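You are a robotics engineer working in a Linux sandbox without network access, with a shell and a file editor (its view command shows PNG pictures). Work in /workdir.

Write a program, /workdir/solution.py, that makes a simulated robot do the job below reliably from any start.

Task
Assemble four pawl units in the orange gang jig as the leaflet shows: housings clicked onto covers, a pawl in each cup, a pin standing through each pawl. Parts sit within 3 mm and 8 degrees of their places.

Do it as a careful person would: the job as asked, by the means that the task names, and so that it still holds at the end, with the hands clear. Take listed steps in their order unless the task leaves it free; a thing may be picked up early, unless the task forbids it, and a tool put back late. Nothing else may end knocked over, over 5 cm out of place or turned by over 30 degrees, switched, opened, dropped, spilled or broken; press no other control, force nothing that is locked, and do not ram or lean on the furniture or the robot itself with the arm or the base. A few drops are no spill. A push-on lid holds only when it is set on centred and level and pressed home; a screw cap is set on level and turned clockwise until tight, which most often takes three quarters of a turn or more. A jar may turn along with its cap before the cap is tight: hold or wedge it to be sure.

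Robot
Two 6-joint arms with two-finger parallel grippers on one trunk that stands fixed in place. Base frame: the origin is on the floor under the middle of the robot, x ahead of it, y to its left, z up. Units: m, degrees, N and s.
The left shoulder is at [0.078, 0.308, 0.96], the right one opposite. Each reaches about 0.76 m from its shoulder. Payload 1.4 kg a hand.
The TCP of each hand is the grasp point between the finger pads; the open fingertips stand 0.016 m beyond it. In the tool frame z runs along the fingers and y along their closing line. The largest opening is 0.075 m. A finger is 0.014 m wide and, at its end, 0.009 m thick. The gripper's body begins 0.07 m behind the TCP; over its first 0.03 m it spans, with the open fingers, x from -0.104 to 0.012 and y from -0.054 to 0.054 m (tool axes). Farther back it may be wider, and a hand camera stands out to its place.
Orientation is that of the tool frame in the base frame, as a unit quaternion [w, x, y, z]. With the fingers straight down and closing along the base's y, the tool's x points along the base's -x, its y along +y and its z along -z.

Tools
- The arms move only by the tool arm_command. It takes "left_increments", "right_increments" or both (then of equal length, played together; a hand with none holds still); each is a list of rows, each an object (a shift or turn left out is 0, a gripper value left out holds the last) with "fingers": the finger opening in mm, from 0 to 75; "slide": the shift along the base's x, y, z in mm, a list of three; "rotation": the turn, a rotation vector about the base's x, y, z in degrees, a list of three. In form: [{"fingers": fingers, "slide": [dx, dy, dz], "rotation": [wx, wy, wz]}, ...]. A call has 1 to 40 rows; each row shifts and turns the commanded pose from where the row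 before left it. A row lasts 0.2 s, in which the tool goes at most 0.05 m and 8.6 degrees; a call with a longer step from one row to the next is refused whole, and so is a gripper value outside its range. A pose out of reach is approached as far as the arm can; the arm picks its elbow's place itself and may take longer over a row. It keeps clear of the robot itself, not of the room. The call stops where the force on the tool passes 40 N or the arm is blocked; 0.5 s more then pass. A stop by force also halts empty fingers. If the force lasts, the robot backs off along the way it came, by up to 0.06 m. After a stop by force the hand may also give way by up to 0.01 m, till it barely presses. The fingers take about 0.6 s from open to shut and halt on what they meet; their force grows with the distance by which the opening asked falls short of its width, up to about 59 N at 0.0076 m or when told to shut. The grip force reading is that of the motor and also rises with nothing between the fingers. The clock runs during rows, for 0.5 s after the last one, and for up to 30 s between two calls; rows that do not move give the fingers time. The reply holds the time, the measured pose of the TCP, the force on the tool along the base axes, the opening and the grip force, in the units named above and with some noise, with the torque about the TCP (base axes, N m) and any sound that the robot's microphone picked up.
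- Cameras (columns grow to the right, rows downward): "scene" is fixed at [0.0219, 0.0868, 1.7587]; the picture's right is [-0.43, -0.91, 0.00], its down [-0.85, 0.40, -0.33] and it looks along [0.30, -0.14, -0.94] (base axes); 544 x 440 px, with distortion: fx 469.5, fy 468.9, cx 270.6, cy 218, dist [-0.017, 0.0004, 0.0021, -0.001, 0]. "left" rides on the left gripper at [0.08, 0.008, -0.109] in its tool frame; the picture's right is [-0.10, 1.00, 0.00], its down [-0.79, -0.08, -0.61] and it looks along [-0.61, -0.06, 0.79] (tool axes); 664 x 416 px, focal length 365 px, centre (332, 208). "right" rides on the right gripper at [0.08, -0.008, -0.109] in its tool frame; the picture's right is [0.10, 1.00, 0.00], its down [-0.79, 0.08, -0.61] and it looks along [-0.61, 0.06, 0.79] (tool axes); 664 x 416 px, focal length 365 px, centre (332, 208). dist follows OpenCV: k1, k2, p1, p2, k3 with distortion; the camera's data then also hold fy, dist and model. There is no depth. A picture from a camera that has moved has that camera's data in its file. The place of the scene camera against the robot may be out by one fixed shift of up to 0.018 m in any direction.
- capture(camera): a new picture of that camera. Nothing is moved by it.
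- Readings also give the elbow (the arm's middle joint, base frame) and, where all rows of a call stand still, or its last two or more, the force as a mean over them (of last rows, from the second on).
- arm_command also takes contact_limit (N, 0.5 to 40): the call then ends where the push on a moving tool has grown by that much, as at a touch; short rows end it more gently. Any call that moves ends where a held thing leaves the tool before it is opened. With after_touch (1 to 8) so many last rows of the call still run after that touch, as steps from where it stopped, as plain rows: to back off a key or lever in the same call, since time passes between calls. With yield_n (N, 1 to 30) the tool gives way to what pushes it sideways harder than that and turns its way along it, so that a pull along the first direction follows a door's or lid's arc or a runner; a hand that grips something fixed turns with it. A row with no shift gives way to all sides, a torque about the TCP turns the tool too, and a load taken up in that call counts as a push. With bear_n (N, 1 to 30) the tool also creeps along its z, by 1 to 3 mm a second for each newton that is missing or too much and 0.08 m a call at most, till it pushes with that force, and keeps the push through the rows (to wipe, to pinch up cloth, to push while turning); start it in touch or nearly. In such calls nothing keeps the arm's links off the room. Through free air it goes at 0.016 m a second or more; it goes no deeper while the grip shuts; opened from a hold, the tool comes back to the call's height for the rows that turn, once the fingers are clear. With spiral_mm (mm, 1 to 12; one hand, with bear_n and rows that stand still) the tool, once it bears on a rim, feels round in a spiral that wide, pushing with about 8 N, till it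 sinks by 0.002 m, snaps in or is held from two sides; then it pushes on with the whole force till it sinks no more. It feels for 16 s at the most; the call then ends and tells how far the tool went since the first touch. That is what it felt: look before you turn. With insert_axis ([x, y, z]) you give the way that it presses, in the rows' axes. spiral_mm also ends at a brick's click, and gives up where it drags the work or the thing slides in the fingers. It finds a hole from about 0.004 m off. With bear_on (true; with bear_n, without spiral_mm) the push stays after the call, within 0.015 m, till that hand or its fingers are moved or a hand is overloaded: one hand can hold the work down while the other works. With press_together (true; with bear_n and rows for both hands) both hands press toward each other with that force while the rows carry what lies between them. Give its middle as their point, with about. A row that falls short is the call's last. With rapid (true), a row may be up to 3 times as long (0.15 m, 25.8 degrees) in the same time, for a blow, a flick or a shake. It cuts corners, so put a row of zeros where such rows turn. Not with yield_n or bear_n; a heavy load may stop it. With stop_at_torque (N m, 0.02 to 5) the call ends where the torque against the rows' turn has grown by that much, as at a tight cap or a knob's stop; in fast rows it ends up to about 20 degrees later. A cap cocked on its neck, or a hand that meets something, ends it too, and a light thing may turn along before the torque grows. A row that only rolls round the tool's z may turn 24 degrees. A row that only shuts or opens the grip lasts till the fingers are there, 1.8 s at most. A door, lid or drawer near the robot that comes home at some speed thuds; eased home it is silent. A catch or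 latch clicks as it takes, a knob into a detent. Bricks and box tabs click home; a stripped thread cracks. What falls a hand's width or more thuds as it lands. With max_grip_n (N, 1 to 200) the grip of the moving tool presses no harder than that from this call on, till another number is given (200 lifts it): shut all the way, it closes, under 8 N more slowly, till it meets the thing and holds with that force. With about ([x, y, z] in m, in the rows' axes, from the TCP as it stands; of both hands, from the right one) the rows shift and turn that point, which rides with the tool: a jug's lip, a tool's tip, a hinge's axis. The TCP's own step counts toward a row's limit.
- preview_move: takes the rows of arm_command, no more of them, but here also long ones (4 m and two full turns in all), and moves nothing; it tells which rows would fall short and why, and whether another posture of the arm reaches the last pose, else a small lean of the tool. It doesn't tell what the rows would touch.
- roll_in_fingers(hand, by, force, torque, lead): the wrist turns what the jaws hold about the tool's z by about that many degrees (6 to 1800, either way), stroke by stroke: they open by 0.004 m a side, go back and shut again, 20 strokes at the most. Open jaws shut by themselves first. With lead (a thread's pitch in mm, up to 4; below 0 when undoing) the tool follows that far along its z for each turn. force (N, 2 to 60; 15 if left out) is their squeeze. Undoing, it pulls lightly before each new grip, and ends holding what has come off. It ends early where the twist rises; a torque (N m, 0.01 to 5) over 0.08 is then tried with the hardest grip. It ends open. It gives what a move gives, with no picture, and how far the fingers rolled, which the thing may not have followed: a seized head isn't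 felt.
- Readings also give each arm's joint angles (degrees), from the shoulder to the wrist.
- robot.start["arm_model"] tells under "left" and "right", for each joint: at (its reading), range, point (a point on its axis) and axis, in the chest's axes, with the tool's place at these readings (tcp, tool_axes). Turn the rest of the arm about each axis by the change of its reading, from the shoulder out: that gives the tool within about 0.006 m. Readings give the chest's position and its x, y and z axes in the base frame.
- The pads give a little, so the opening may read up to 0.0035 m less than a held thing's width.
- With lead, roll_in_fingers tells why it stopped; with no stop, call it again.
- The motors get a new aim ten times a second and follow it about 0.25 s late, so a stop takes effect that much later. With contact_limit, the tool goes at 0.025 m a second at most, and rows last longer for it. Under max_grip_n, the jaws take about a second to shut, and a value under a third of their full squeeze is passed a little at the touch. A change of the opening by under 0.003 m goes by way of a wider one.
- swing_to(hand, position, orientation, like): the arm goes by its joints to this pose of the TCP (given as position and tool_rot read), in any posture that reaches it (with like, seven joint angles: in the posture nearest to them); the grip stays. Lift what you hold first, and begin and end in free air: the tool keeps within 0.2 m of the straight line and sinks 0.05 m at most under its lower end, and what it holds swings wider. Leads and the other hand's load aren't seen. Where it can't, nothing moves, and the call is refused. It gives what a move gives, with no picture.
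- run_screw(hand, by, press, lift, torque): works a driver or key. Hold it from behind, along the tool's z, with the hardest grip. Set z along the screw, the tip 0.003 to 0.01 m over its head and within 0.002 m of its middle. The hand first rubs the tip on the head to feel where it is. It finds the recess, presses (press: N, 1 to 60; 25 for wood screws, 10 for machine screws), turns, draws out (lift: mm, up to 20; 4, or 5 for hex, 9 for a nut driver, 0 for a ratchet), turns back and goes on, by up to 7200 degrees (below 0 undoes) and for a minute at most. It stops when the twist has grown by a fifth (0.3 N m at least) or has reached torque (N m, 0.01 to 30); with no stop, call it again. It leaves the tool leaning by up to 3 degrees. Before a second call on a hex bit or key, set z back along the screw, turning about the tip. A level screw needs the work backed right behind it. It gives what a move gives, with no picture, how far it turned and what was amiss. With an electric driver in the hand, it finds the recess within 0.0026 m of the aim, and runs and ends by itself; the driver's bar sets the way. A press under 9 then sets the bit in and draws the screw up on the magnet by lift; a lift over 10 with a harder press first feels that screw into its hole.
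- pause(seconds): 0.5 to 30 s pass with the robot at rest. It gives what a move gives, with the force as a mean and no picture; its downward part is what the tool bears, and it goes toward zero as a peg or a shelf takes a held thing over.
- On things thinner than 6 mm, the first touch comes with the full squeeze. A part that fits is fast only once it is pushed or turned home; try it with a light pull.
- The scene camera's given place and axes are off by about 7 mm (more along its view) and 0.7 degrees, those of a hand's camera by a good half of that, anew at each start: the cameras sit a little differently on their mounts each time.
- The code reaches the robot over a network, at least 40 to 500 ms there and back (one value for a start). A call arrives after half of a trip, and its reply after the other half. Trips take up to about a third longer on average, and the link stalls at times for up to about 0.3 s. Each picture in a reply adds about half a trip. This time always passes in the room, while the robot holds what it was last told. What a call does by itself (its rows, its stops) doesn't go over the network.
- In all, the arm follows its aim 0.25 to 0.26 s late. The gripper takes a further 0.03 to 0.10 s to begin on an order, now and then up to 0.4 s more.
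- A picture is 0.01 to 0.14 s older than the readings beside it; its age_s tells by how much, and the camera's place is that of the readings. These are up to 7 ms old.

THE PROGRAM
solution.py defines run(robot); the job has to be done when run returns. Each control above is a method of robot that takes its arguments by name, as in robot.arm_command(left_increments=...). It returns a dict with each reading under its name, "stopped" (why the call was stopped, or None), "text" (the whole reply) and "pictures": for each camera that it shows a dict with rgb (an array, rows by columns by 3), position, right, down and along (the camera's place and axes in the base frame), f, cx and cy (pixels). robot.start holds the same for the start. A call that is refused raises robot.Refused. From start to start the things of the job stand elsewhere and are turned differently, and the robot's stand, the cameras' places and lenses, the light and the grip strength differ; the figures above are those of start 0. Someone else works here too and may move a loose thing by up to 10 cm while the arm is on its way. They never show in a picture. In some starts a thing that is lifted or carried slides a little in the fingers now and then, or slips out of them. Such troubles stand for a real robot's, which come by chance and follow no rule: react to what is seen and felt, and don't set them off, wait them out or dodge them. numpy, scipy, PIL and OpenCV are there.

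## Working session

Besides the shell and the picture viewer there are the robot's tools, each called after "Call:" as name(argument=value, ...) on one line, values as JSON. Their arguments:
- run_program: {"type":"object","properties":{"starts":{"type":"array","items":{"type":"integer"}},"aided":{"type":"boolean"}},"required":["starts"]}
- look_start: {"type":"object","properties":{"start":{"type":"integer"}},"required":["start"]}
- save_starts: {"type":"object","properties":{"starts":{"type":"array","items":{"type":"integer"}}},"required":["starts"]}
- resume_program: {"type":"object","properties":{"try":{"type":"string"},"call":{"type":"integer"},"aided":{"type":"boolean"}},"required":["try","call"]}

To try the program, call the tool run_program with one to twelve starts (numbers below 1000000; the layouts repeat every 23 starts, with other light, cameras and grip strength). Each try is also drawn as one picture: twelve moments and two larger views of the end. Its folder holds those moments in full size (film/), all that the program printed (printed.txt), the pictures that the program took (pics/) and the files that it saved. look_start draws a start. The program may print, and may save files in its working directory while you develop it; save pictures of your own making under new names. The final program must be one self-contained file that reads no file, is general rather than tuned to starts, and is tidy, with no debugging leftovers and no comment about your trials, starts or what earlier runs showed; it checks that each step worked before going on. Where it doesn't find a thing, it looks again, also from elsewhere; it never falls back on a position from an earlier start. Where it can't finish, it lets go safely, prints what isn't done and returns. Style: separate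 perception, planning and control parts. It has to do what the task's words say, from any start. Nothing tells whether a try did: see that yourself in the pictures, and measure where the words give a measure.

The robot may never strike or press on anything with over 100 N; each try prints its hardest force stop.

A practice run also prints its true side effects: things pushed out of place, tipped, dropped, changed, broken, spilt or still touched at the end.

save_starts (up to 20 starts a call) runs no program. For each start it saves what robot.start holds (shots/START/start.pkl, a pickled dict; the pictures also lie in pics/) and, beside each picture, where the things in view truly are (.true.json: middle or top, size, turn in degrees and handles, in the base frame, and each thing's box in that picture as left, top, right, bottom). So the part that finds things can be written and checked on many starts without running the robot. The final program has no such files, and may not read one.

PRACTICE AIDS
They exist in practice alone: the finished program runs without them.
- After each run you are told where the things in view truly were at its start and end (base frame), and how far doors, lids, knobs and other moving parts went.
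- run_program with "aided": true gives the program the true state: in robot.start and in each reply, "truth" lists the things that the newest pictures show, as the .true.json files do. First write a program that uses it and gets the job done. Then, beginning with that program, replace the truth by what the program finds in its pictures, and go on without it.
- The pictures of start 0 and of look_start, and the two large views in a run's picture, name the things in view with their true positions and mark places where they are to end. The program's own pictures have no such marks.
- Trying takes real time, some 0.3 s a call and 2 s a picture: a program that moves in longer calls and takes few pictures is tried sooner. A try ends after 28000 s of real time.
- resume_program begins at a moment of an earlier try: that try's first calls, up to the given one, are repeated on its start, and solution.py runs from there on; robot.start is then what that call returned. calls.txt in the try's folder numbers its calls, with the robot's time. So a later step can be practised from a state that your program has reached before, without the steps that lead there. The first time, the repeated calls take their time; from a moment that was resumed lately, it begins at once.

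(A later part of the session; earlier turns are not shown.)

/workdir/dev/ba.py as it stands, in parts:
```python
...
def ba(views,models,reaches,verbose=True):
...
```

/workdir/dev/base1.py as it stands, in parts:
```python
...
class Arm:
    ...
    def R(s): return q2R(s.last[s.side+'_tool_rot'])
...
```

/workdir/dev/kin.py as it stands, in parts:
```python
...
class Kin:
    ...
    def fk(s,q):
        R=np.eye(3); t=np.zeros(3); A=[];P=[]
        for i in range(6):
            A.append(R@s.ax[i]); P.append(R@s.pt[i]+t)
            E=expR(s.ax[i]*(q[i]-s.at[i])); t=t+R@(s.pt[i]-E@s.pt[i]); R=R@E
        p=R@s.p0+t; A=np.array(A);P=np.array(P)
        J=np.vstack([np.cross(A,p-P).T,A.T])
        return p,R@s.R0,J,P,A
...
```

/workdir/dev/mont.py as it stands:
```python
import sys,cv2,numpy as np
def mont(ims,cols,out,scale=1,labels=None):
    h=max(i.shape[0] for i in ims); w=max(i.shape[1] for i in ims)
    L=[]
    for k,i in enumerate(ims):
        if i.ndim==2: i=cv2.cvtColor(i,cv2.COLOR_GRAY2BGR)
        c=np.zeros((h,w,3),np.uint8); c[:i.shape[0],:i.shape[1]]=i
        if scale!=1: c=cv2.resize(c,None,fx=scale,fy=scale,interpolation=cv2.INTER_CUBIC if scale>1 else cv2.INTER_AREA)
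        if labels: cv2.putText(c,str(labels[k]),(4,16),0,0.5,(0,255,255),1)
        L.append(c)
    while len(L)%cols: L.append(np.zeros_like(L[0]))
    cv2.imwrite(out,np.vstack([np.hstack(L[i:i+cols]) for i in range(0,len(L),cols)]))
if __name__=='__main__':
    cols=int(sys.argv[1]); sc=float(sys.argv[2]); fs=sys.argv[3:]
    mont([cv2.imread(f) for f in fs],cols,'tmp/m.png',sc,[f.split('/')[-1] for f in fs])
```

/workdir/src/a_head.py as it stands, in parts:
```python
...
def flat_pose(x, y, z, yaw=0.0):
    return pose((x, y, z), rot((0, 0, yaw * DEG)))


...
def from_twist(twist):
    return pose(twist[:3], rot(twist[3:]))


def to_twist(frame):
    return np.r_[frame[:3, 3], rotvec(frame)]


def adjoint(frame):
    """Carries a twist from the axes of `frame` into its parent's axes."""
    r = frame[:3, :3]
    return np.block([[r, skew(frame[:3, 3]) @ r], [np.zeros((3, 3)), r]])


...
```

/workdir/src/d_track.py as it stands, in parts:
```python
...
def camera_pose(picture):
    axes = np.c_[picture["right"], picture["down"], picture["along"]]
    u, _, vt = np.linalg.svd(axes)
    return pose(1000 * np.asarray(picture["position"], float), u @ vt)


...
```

```bash
cd /workdir && cat tmp/t9.py tmp/t7.py dev/e2.py; cat dev/par_*.json; cat > tmp/u1.py <<'E'
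exec(open('/workdir/dev/common.py').read())
L=pickle.load(open('dev/data1.pkl','rb'))
mont([L[i]['pic']['rgb'][:,:,::-1] for i in (64,65,66)]+[cv2.imread('runs/004_start0/pics/023_left.png')],2,'tmp/m.png',1.4)
E
python tmp/u1.py
```

```text
exec(open('dev/common.py').read()); exec(open('dev/ba.py').read()); exec(open('dev/models.py').read())
from kin import Kin
L=pickle.load(open('dev/data1.pkl','rb')); P=pickle.load(open('tmp/poses1.pkl','rb')); st=pickle.load(open('shots/0/start.pkl','rb'))
K={s:Kin(st,s) for s in('left','right')}
def feats(l):
    k=K[l['side']]; q=np.radians(np.array(l['read'][l['side']+'_joint angles'])[k.idx]); p,R,J,Pt,A=k.fk(q); Pt=Pt*1000; p=p*1000
    C=camera_pose(l['pic']); S=np.vstack([np.cross(Pt,A).T,A.T]); B=adjoint(inv(C))@S
    coms=[(1,(Pt[1]+Pt[2])/2,1.2),(2,(Pt[2]+Pt[3])/2,1.0),(3,Pt[4],0.45),(4,Pt[5],0.4),(5,p+R@np.array([-40,0,-90]),0.7)]
    tau=np.array([sum(np.cross(c-Pt[j],[0,0,-9.81*m])@A[j] for i,c,m in coms if i>=j)/1000 for j in range(6)])
    return C,B,tau,q
for mode in('off','off+sag','off+sag+scale'):
    rows=[];res=[]
    for i,T in P.items():
        l=L[i]; C,B,tau,q=feats(l); a=int(l['side']=='right')
        r=to_twist(inv(C)@T); A=np.zeros((6,6+2*24)); A[:,:6]=adjoint(inv(C)@flat_pose(395,-40,740))
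        o=6+24*a; A[:,o:o+6]=B; A[:,o+6:o+12]=np.eye(6)
        if 'sag' in mode: A[:,o+12:o+18]=B*tau
        if 'scale' in mode: A[:,o+18:o+24]=B*(q-K[l['side']].at)
        rows.append(A);res.append(r)
    W=np.r_[[1/1.0]*3,[1/(0.3*DEG)]*3]
    A=np.vstack([a*W[:,None] for a in rows]); r=np.concatenate([x*W for x in res])
    sig=np.r_[20,20,3,1e-5,1e-5,0.1*DEG,np.tile(np.r_[[2*DEG]*6,4,4,4,[0.4*DEG]*3,[0.5*DEG]*6,[0.02]*6],2)]
    x=np.linalg.solve(A.T@A+np.diag(1/sig**2),A.T@r); e=np.array([rr-a@x for a,rr in zip(rows,res)]); e[:,3:]/=DEG
    print(mode,'rms',e.std(0),'jig',x[:3])
    for a in(0,1):
        o=6+24*a; print('  off',x[o:o+6]/DEG,'mount',x[o+6:o+9],x[o+9:o+12]/DEG,'sag',x[o+12:o+18]/DEG,'scale',x[o+18:o+24]*100)
    if mode=='off+sag':
        for (i,T),ee in zip(P.items(),e):
            C,B,tau,q=feats(L[i]); ee=ee.copy(); ee[3:]*=DEG
            print(i,'joint res',np.linalg.solve(B,ee)/DEG,'tau',tau)
exec(open('dev/common.py').read()); exec(open('dev/ba.py').read()); exec(open('dev/models.py').read())
L=pickle.load(open('dev/data2.pkl','rb'))
V=[]; hands={}
def hand(key,l):
    if key not in hands:
        M=mount(l); hands[key]=mk('hand',HAND,inv(M),spread(4,0.6),True)
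    return hands[key]
for i in [0,1,2,3,4,6,43,44,45,46]:
    v=mkview(L[i]); v.bodies=[hand((11,L[i]['side']),L[i])]; V.append(v)
for s in range(0,14):
    d=pickle.load(open(f'shots/{s}/start.pkl','rb'))
    for c in('left','right'):
        l=dict(read=d,side=c,pic=d['pictures'][c]); v=mkview(l); v.bodies=[hand((s+100,c),l)]; V.append(v)
for v in V:
    b=scene_of(v)[0]; c=b.cov.copy()
    if v.width>70:
        # coarse: grid over shifts
        e=Edges(v,b,[b]); best=(-1,)
        img=cv2.GaussianBlur(v.cue('dark'),(0,0),2)
        for dz in(-8,-4,0,4,8):
            b.pose=pose((0,0,dz))@b.prior; e.update()
            for du in range(-36,37,3):
                g=e.pixels[None]+np.array([[du,dv] for dv in range(-36,37,3)])[:,None]*(140/(apply(b.pose,b.shape.points[e.index])[:,2:]))
                sc=(np.clip(sample(img,g-3*e.normals)-sample(img,g+3*e.normals),-25,25)*e.extent).sum(1)/e.extent.sum()
                if sc.max()>best[0]: best=(sc.max(),du,range(-36,37,3)[sc.argmax()],dz)
        b.pose=pose((best[1]*140/365,best[2]*140/365,best[3]))@b.prior
        r=fit(v,[b],[b]); b.cov=c
ba(V,[HAND],[5,4,3,2,2,2]); HAND.save()
A=np.array([to_twist(inv(b.prior)@b.pose) for b in hands.values()]); A[:,3:]/=DEG
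print(A.mean(0),A.std(0),np.abs(A).max(0)); print(A[:8])
mont([overlay(v,scene_of(v),v.bodies,1.4,(0,664,120,416)) for v in [V[0],V[3],V[5],V[7],V[12],V[15]]],2,'tmp/m.png')
def run(robot):
    L=Arm(robot,'left'); R=Arm(robot,'right')
    J=(0.395,-0.04,0.76)
    L.go([0.35,0.2,0.92],DOWN)
    for yaw,tilt,roll,d in [(0,0,0,.3),(-30,0,0,.3),(-60,0,0,.28),(-90,0,0,.28),(-120,0,0,.26),(-90,25,0,.26),(-60,25,0,.26),(-30,30,0,.25),(-30,-10,20,.28),(0,0,-25,.28),(0,-15,0,.26),(30,-10,-10,.26),(55,0,-20,.26)]:
        L.view(J,yaw,tilt,roll,d,tag='jig')
    S=(0.35,0.01,0.77)
    for yaw,tilt,roll,d in [(50,0,0,.13),(10,0,0,.13),(-30,-20,0,.13),(-30,30,0,.13),(-80,0,0,.13),(-130,0,0,.13)]:
        L.view(S,yaw,tilt,roll,d,uv=(0,-0.25),tag='station',zmin=0.815)
    H=(0.412,0.278,0.755)
    for yaw,tilt,roll,d in [(-100,0,0,.12),(-100,30,0,.12),(-50,0,0,.12),(-50,35,0,.12),(0,40,0,.12),(0,0,0,.12),(0,-18,0,.12),(50,0,0,.12),(50,35,0,.12),(100,0,0,.12),(100,30,0,.12)]:
        L.view(H,yaw,tilt,roll,d,uv=(0,-0.25),tag='housing',zmin=0.785)
    H=(0.314,0.172,0.755)
    for yaw,tilt,roll,d in [(70,0,0,.12),(70,30,0,.12),(0,-20,0,.12),(-70,-20,0,.12),(-120,0,0,.12),(-120,30,0,.12)]:
        L.view(H,yaw,tilt,roll,d,uv=(0,-0.25),tag='housing2',zmin=0.785)
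    P=(0.545,0.188,0.755)
    for yaw,tilt,roll,d in [(-90,0,-10,.17),(-50,10,0,.17),(0,10,0,.17),(0,30,0,.17),(50,10,10,.17),(90,0,15,.17)]:
        L.view(P,yaw,tilt,roll,d,tag='pawls',zmin=0.785)
    for P in [(0.54,0.23,0.755),(0.54,0.135,0.755)]:
      for yaw,tilt,roll,d in [(70,10,15,.1),(0,20,0,.1),(0,35,0,.1),(-70,10,-15,.1)]:
        L.view(P,yaw,tilt,roll,d,uv=(0,-0.35),tag='pawl',zmin=0.778)
    L.go([0.45,0.25,0.9],DOWN); L.go([0.3,0.42,0.95],DOWN)
    R.go([0.35,-0.3,0.92],DOWN)
    for yaw,tilt,roll,d in [(0,0,0,.3),(30,0,0,.3),(60,0,0,.28),(90,0,0,.28),(120,0,0,.26),(90,25,0,.26),(60,25,0,.26),(30,30,0,.25),(30,-10,-20,.28),(0,0,25,.28),(0,-15,0,.26),(-30,-10,10,.26),(-55,0,20,.26)]:
        R.view(J,yaw,tilt,roll,d,tag='jig')
    for H in [(0.339,-0.24,0.752),(0.42,-0.37,0.752)]:
      for yaw,tilt,roll,d in [(-100,0,0,.12),(-100,35,0,.12),(-50,0,0,.12),(0,42,0,.12),(0,-18,0,.12),(50,0,0,.12),(100,0,0,.12),(100,35,0,.12)]:
        R.view(H,yaw,tilt,roll,d,uv=(0,-0.25),tag='cover',zmin=0.772)
    P=(0.545,-0.25,0.76)
    for yaw,tilt,roll,d in [(-90,0,-10,.17),(-50,10,0,.17),(0,10,0,.15),(0,35,0,.12),(50,10,10,.17),(90,0,15,.17)]:
        R.view(P,yaw,tilt,roll,d,tag='pins',zmin=0.783)
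    R.go([0.5,-0.2,0.88],ori(20,30))
    for y,z in [(-0.2,0.86),(-0.17,0.84)]:
        R.go([0.62,y,z],ori(5,40)); R.shot('leaflet')
    R.go([0.66,-0.2,0.95],ori(5,50)); R.shot('leaflet')
    save()
{"z3": -60.0, "z2": -52.928, "z1": -10.224, "b0": -6.287, "b1": -27.926, "b2": -72.131, "f1": 5.905, "f2": 6.454, "i1": 0.54, "i2": 5.071, "o0": 2.708, "o1": 7.537, "o2": 24.984}{"x0": -101.866, "x1": 101.795, "y0": -99.866, "y1": 99.956, "bo": 7.885, "br": 3.798, "bh": 1.516, "px": 51.981, "py": 50.0, "cr": 12.824, "ch": 14.664, "k0": 13.284, "k1": 20.749, "k2": -11.726, "k3": 11.688, "kh": 14.089, "pr": 8.581, "ph": 30.301, "pt": 35.509, "pq": 5.299, "ax": -27.67, "ay": 18.436, "ar": 3.077, "ah": 20.433, "lx": 21.168, "ly": 32.173, "mx": 21.164, "my": -32.203, "lr": 2.41, "lh": 23.086, "lt": 28.6}
```

View /workdir/tmp/m.png

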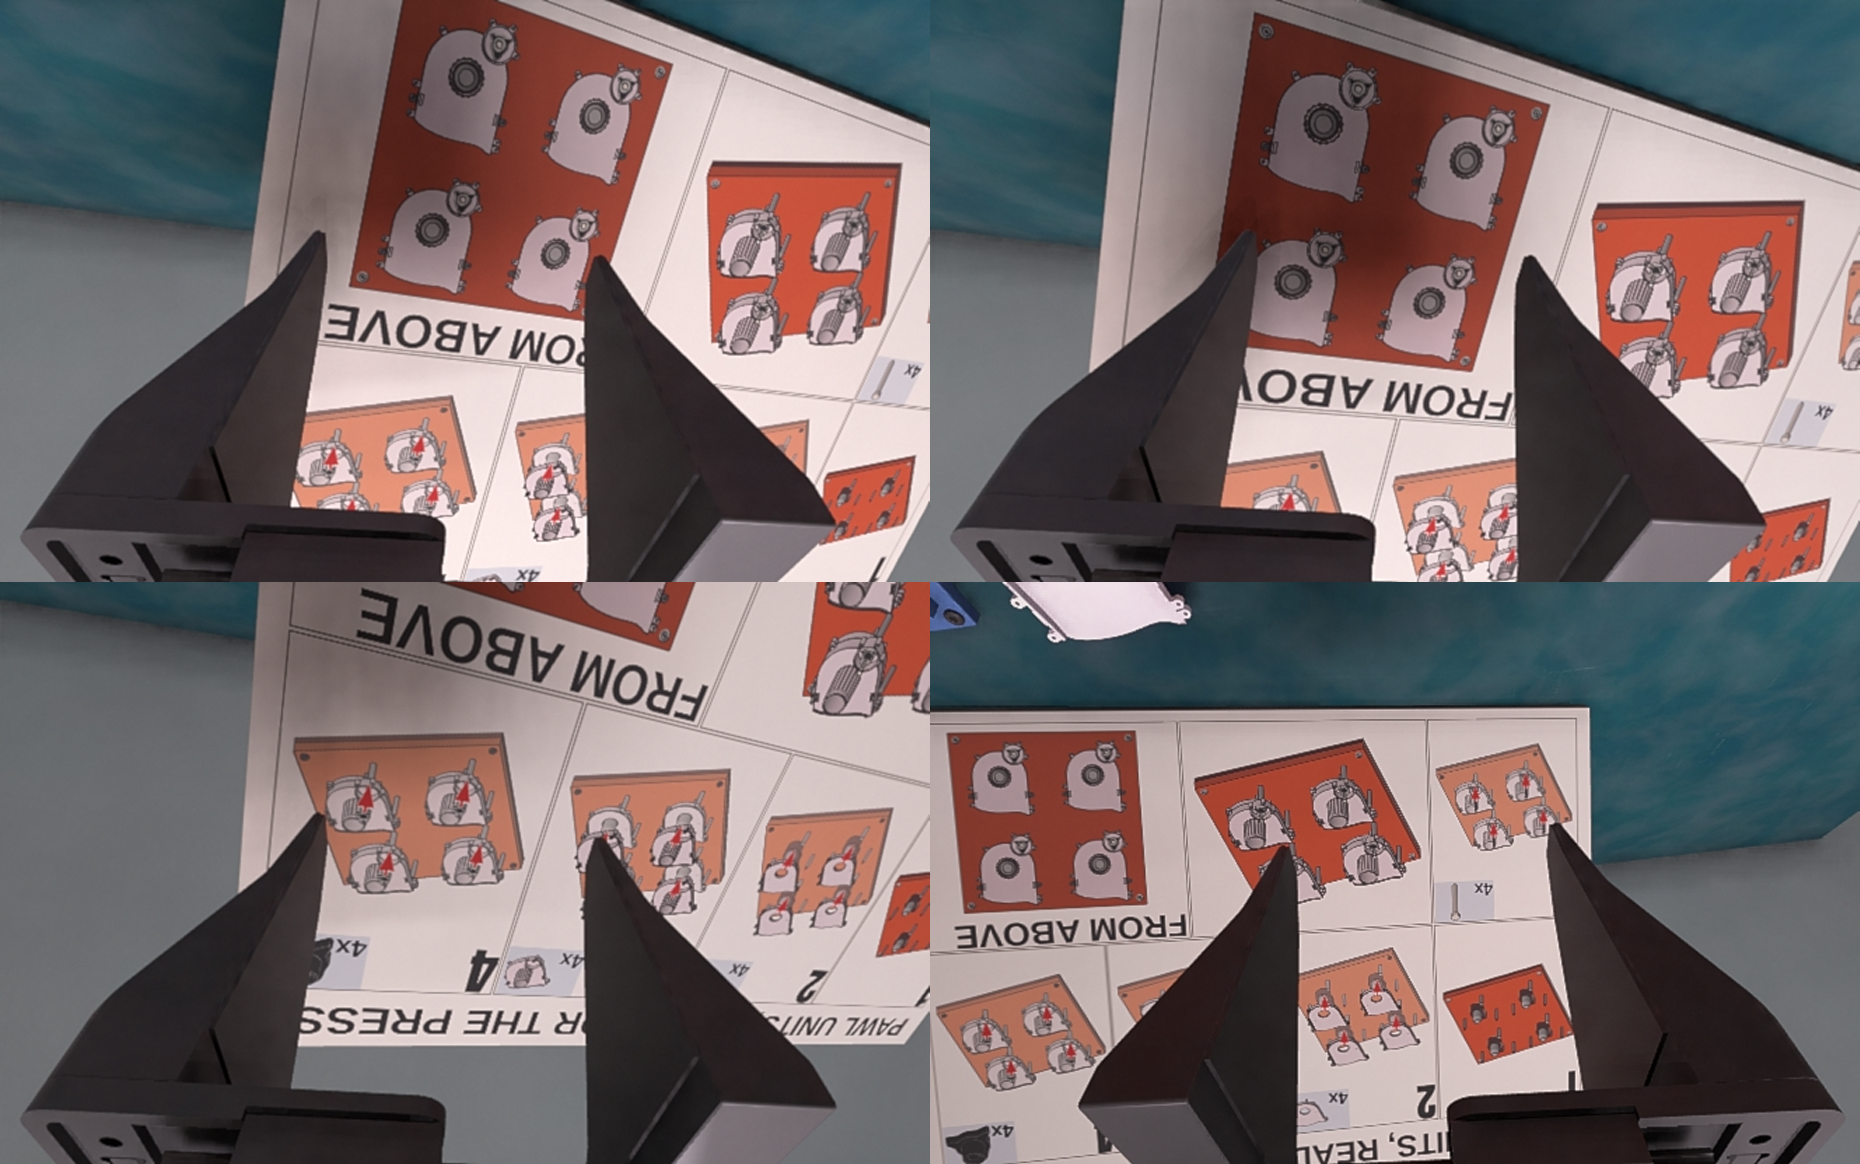

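```bash
cd /workdir && cat > tmp/u2.py <<'E'
exec(open('/workdir/dev/common.py').read())
L=pickle.load(open('dev/data1.pkl','rb'))
outs=[]
for i,c in ((64,[(404,-12),(673,65),(350,283),(585,327)]),(65,[(1256-930,12),(1551-930,105),(1208-930,320),(1472-930,373)])):
    im=L[i]['pic']['rgb'][:,:,::-1].astype(np.float32)
    # bolts: picture corners = near-right, near-left, far-right, far-left
    src=np.float32(c)/1.4
    res=0.1
    def px(x,y): return ((100-y)/res,(102-x)/res)
    dst=np.float32([px(-102,-100),px(-102,100),px(102,-100),px(102,100)])
    H=cv2.getPerspectiveTransform(src,dst)
    w=cv2.warpPerspective(im,H,(2000,2100),flags=cv2.INTER_CUBIC)
    outs.append(w)
mont([np.clip(o*1.4,0,255).astype(np.uint8) for o in outs],2,'tmp/m.png',0.45)
pickle.dump(outs,open('tmp/leaf.pkl','wb'))
E
python tmp/u2.py
```

```text
(no output)
```

View /workdir/tmp/m.png

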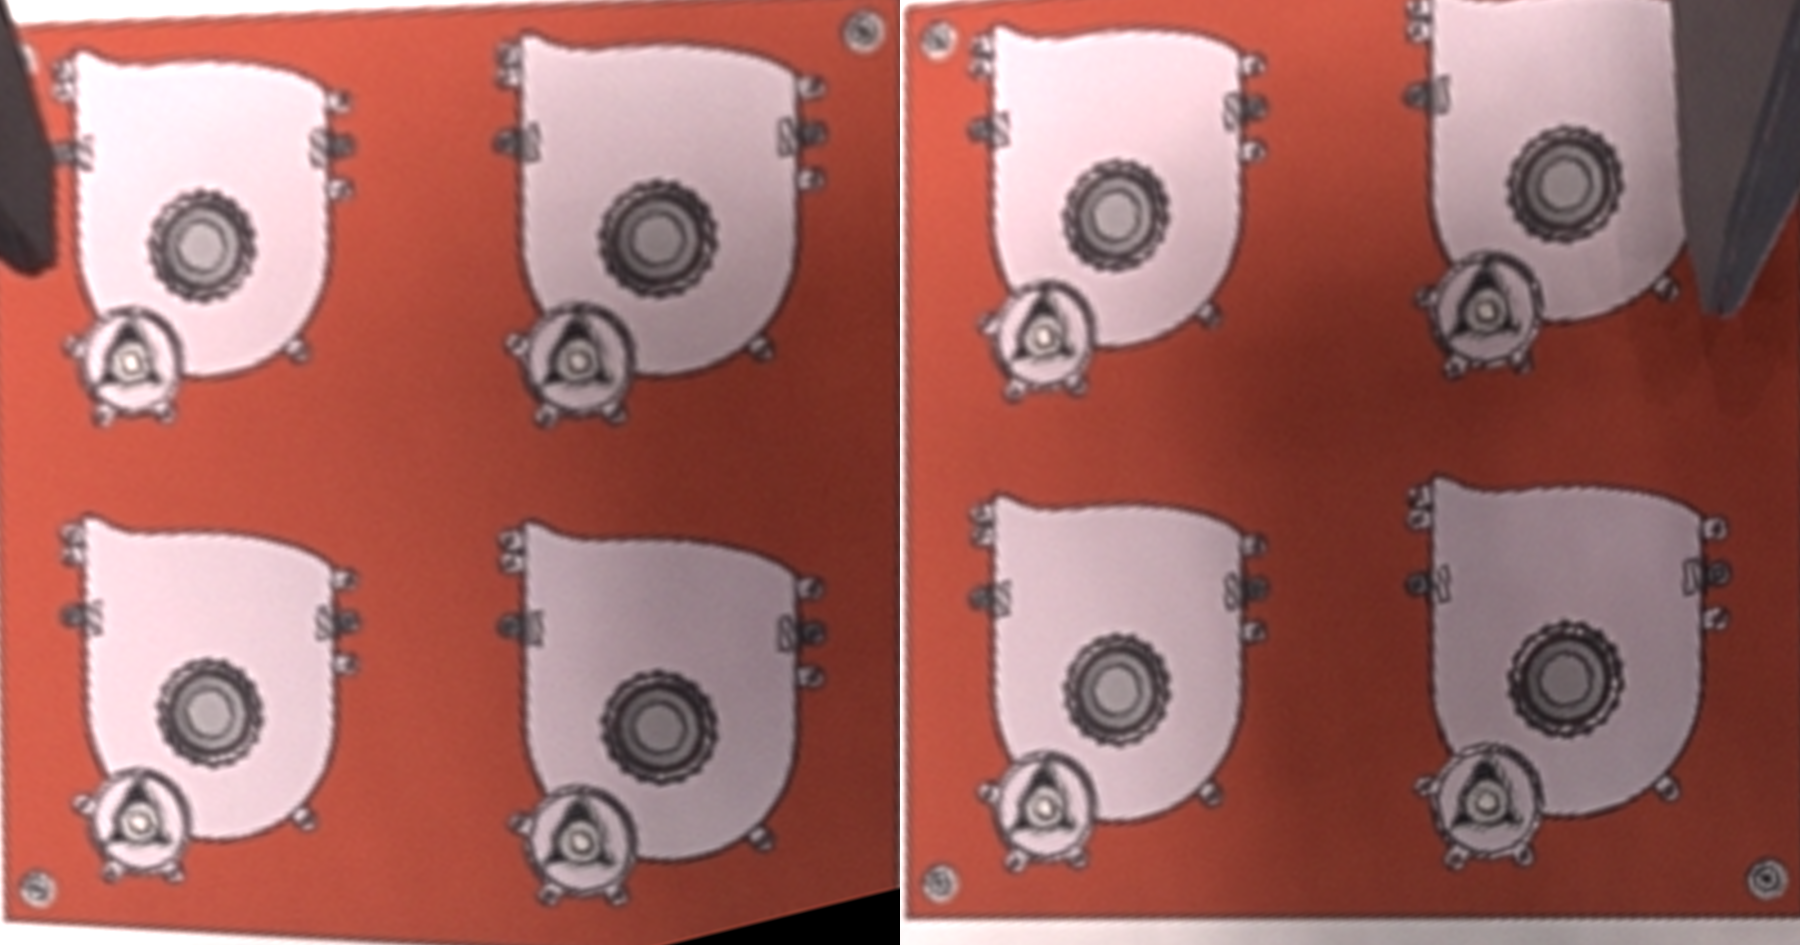

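```bash
cd /workdir && cat > tmp/u3.py <<'E'
exec(open('/workdir/dev/common.py').read())
outs=pickle.load(open('tmp/leaf.pkl','rb'))
# hub centres (montage px /0.45)
hub=[[(203,245),(659,238),(210,713),(659,727)],[(1116-900,214),(1565-900,183),(1116-900,689),(1566-900,678)]]
res=0.1
tiles=[]
for o,h in zip(outs,hub):
    src=np.float32(h)/0.45
    dst=np.float32([(500,500),(1500,500),(500,1540),(1500,1540)])
    w=cv2.warpPerspective(o,cv2.getPerspectiveTransform(src,dst),(2100,2100),flags=cv2.INTER_CUBIC)
    for d in dst.astype(int): tiles.append(w[d[1]-500:d[1]+500,d[0]-450:d[0]+450].copy())
ref=tiles[6]
acc=[]
for t in tiles:
    a=cv2.cvtColor(ref,cv2.COLOR_BGR2GRAY)[620:930,160:460]; b=cv2.cvtColor(t,cv2.COLOR_BGR2GRAY)[620:930,160:460]
    W=np.eye(2,3,dtype=np.float32)
    cc,W=cv2.findTransformECC(a,b,W,cv2.MOTION_AFFINE,(3,100,1e-6),None,5)
    z=cv2.warpAffine(t[620:930,160:460],W,(300,310),flags=cv2.INTER_CUBIC|cv2.WARP_INVERSE_MAP); acc.append(z/z[60:250,60:240].mean()); print(cc,W.ravel())
m=np.mean(acc,0); m=m+1.5*(m-cv2.GaussianBlur(m,(0,0),8))
full=np.mean([t/t.mean() for t in (tiles[0],tiles[1],tiles[2],tiles[3],tiles[4],tiles[6],tiles[7])],0)
mont([np.clip(cv2.resize(m,None,fx=3,fy=3,interpolation=cv2.INTER_CUBIC)*130,0,255).astype(np.uint8),np.clip(full*130,0,255).astype(np.uint8)],2,'tmp/a.png')
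L=pickle.load(open('dev/data1.pkl','rb'))
mont([(255*(L[i]['pic']['rgb'][:,:,::-1]/255)**0.6).astype(np.uint8) for i in range(30,37)],3,'tmp/b.png',1,labels=list(range(30,37)))
E
python tmp/u3.py
```

```text
0.9795014275895807 [ 1.    0.   -5.6   0.    1.    0.64]
0.9782859600971693 [ 1.01  0.   -6.22 -0.01  1.    1.71]
0.9861861216416983 [ 1.   -0.   -2.69  0.    1.   -2.73]
0.9723711730541881 [ 1.01  0.   -3.58  0.    1.   -0.63]
0.9801224901723896 [ 1.    0.   -3.21 -0.01  1.    3.19]
0.9545783043158558 [ 1.    0.01 -4.25  0.    1.01  0.98]
1.0000000198792807 [ 1.  0. -0. -0.  1.  0.]
0.9647496262514523 [ 1.   -0.   -3.3   0.    1.01 -0.3 ]
```

View /workdir/tmp/a.png

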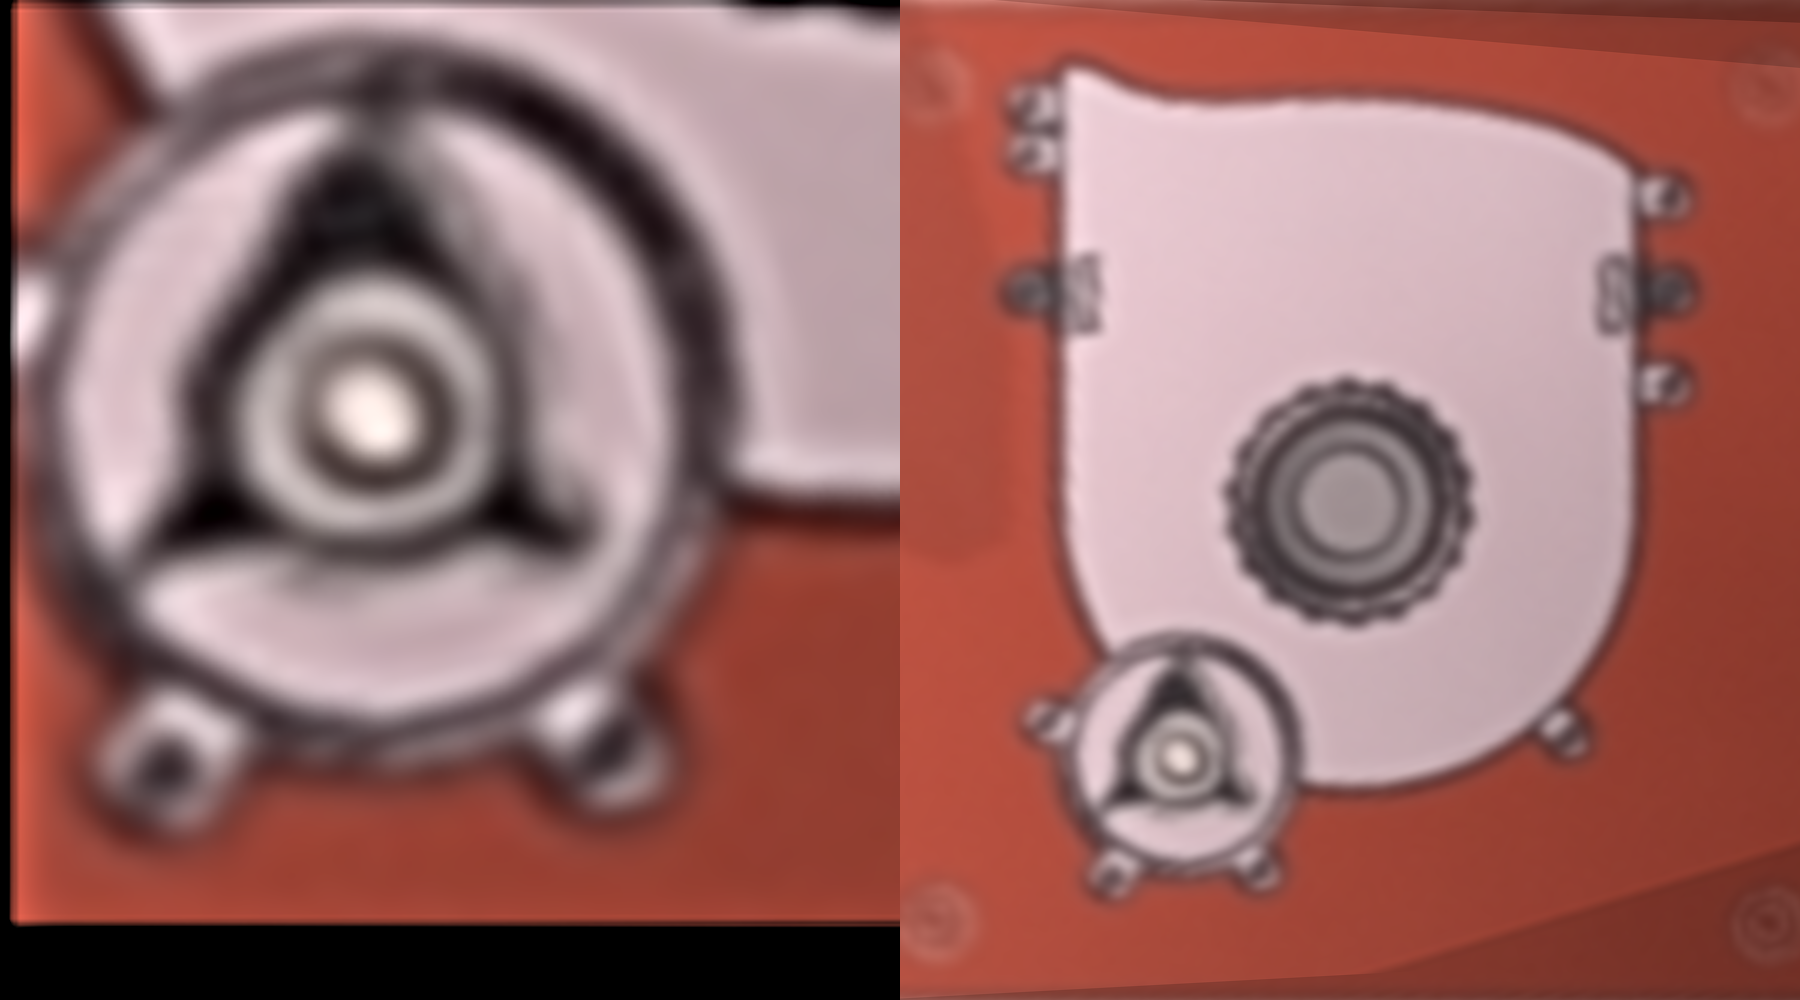

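View /workdir/tmp/b.png

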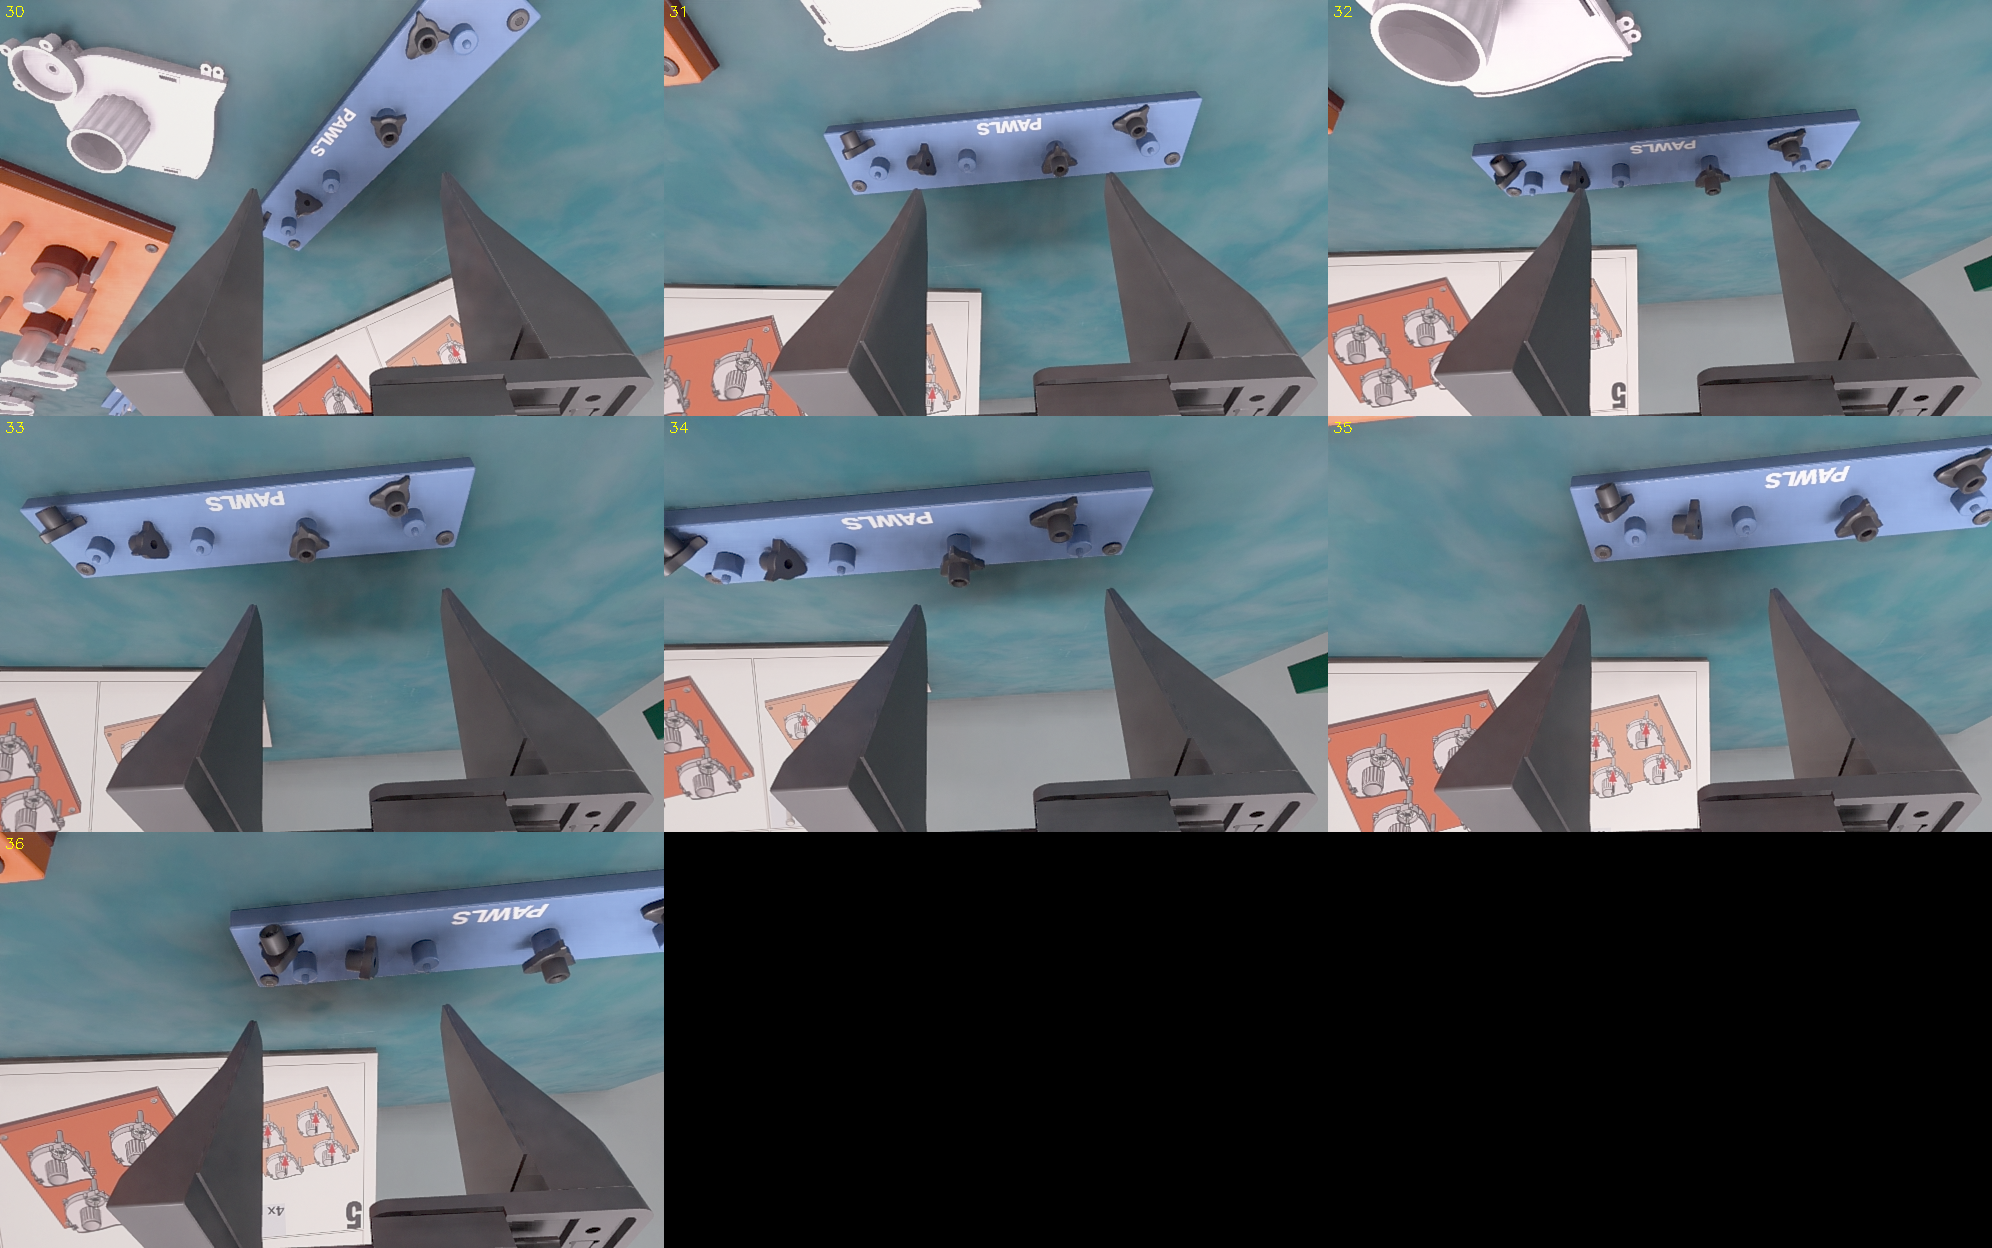

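```bash
cd /workdir && cat > tmp/u4.py <<'E'
exec(open('dev/common.py').read()); exec(open('dev/ba.py').read()); exec(open('dev/models.py').read())
from kin import Kin
L=pickle.load(open('dev/data1.pkl','rb')); P=pickle.load(open('tmp/poses1.pkl','rb')); st=pickle.load(open('shots/0/start.pkl','rb'))
K={s:Kin(st,s) for s in('left','right')}
def feats(l):
    k=K[l['side']]; q=np.radians(np.array(l['read'][l['side']+'_joint angles'])[k.idx]); p,R,J,Pt,A=k.fk(q); Pt=Pt*1000; p=p*1000
    C=camera_pose(l['pic']); S=np.vstack([np.cross(Pt,A).T,A.T]); B=adjoint(inv(C))@S
    coms=[(1,(Pt[1]+Pt[2])/2,1.2),(2,(Pt[2]+Pt[3])/2,1.0),(3,Pt[4],0.45),(4,Pt[5],0.4),(5,p+R@np.array([-40,0,-90]),0.7)]
    tau=np.array([sum(np.cross(c-Pt[j],[0,0,-9.81*m])@A[j] for i,c,m in coms if i>=j)/1000 for j in range(6)])
    a=int(l['side']=='right'); A=np.zeros((6,6+2*18)); o=6+18*a; A[:,o:o+6]=B; A[:,o+6:o+12]=np.eye(6); A[:,o+12:o+18]=B*tau
    return C,A
rows=[];res=[]
for i,T in P.items():
    C,A=feats(L[i]); r=to_twist(inv(C)@T); A[:,:6]=adjoint(inv(C)@flat_pose(395,-40,740)); rows.append(A);res.append(r)
W=np.r_[[1/1.0]*3,[1/(0.3*DEG)]*3]
A=np.vstack([a*W[:,None] for a in rows]); r=np.concatenate([x*W for x in res])
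sig=np.r_[20,20,3,1e-5,1e-5,0.1*DEG,np.tile(np.r_[[2*DEG]*6,4,4,4,[0.4*DEG]*3,[0.5*DEG]*6],2)]
x=np.linalg.solve(A.T@A+np.diag(1/sig**2),A.T@r); print(x[:3])
out={}
for i,l in enumerate(L):
    C,A=feats(l); out[i]=C@from_twist(A@x)
pickle.dump(out,open('tmp/cal1.pkl','wb'))
for i in (14,24,30,47,60):
    print(i,[(t['name'],t.get('middle'),t.get('turn')) if 'name' in t else t for t in L[i]['truth']][:30])
mont([(255*(L[i]['pic']['rgb'][:,:,::-1]/255)**1.3).astype(np.uint8)[0:260,150:520] for i in range(14,30)],4,'tmp/a.png',1.3,labels=list(range(14,30)))
mont([(255*(L[i]['pic']['rgb'][:,:,::-1]/255)**1.3).astype(np.uint8)[0:260,150:520] for i in range(47,63)],4,'tmp/b.png',1.3,labels=list(range(47,63)))
E
python tmp/u4.py
```

```text
[ 12.74 -10.57  -2.31]
14 [('small cover', None, None), ('hub pawl', None, None), ('small cover', None, None), ('hub pawl', None, None), ('small cover', None, None), ('hub pawl', None, None), ('small cover', None, None), ('hub pawl', None, None), ('small housing', None, None), ('small housing', None, None), ('small housing', None, None), ('small housing', None, None)]
24 [('small cover', None, None), ('hub pawl', None, None), ('small cover', None, None), ('hub pawl', None, None), ('small cover', None, None), ('hub pawl', None, None), ('small cover', None, None), ('hub pawl', None, None), ('small housing', None, None), ('small housing', None, None), ('small housing', None, None), ('small housing', None, None)]
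30 [('small cover', None, None), ('hub pawl', None, None), ('small cover', None, None), ('hub pawl', None, None), ('small cover', None, None), ('hub pawl', None, None), ('pivot pin', None, None), ('small cover', None, None), ('hub pawl', None, None), ('small housing', None, None), ('small housing', None, None), ('small housing', None, None), ('small housing', None, None), ('leaflet', None, None)]
47 [('small cover', None, None), ('hub pawl', None, None), ('small cover', None, None), ('hub pawl', None, None), ('small cover', None, None), ('hub pawl', None, None), ('small cover', None, None), ('hub pawl', None, None), ('small housing', None, None), ('small housing', None, None), ('small housing', None, None), ('small housing', None, None), ('leaflet', None, None)]
60 [('small cover', None, None), ('hub pawl', None, None), ('pivot pin', None, None), ('small cover', None, None), ('hub pawl', None, None), ('pivot pin', None, None), ('small cover', None, None), ('hub pawl', None, None), ('pivot pin', None, None), ('small cover', None, None), ('hub pawl', None, None), ('pivot pin', None, None), ('small housing', None, None), ('small housing', None, None), ('small housing', None, None), ('small housing', None, None)]
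```

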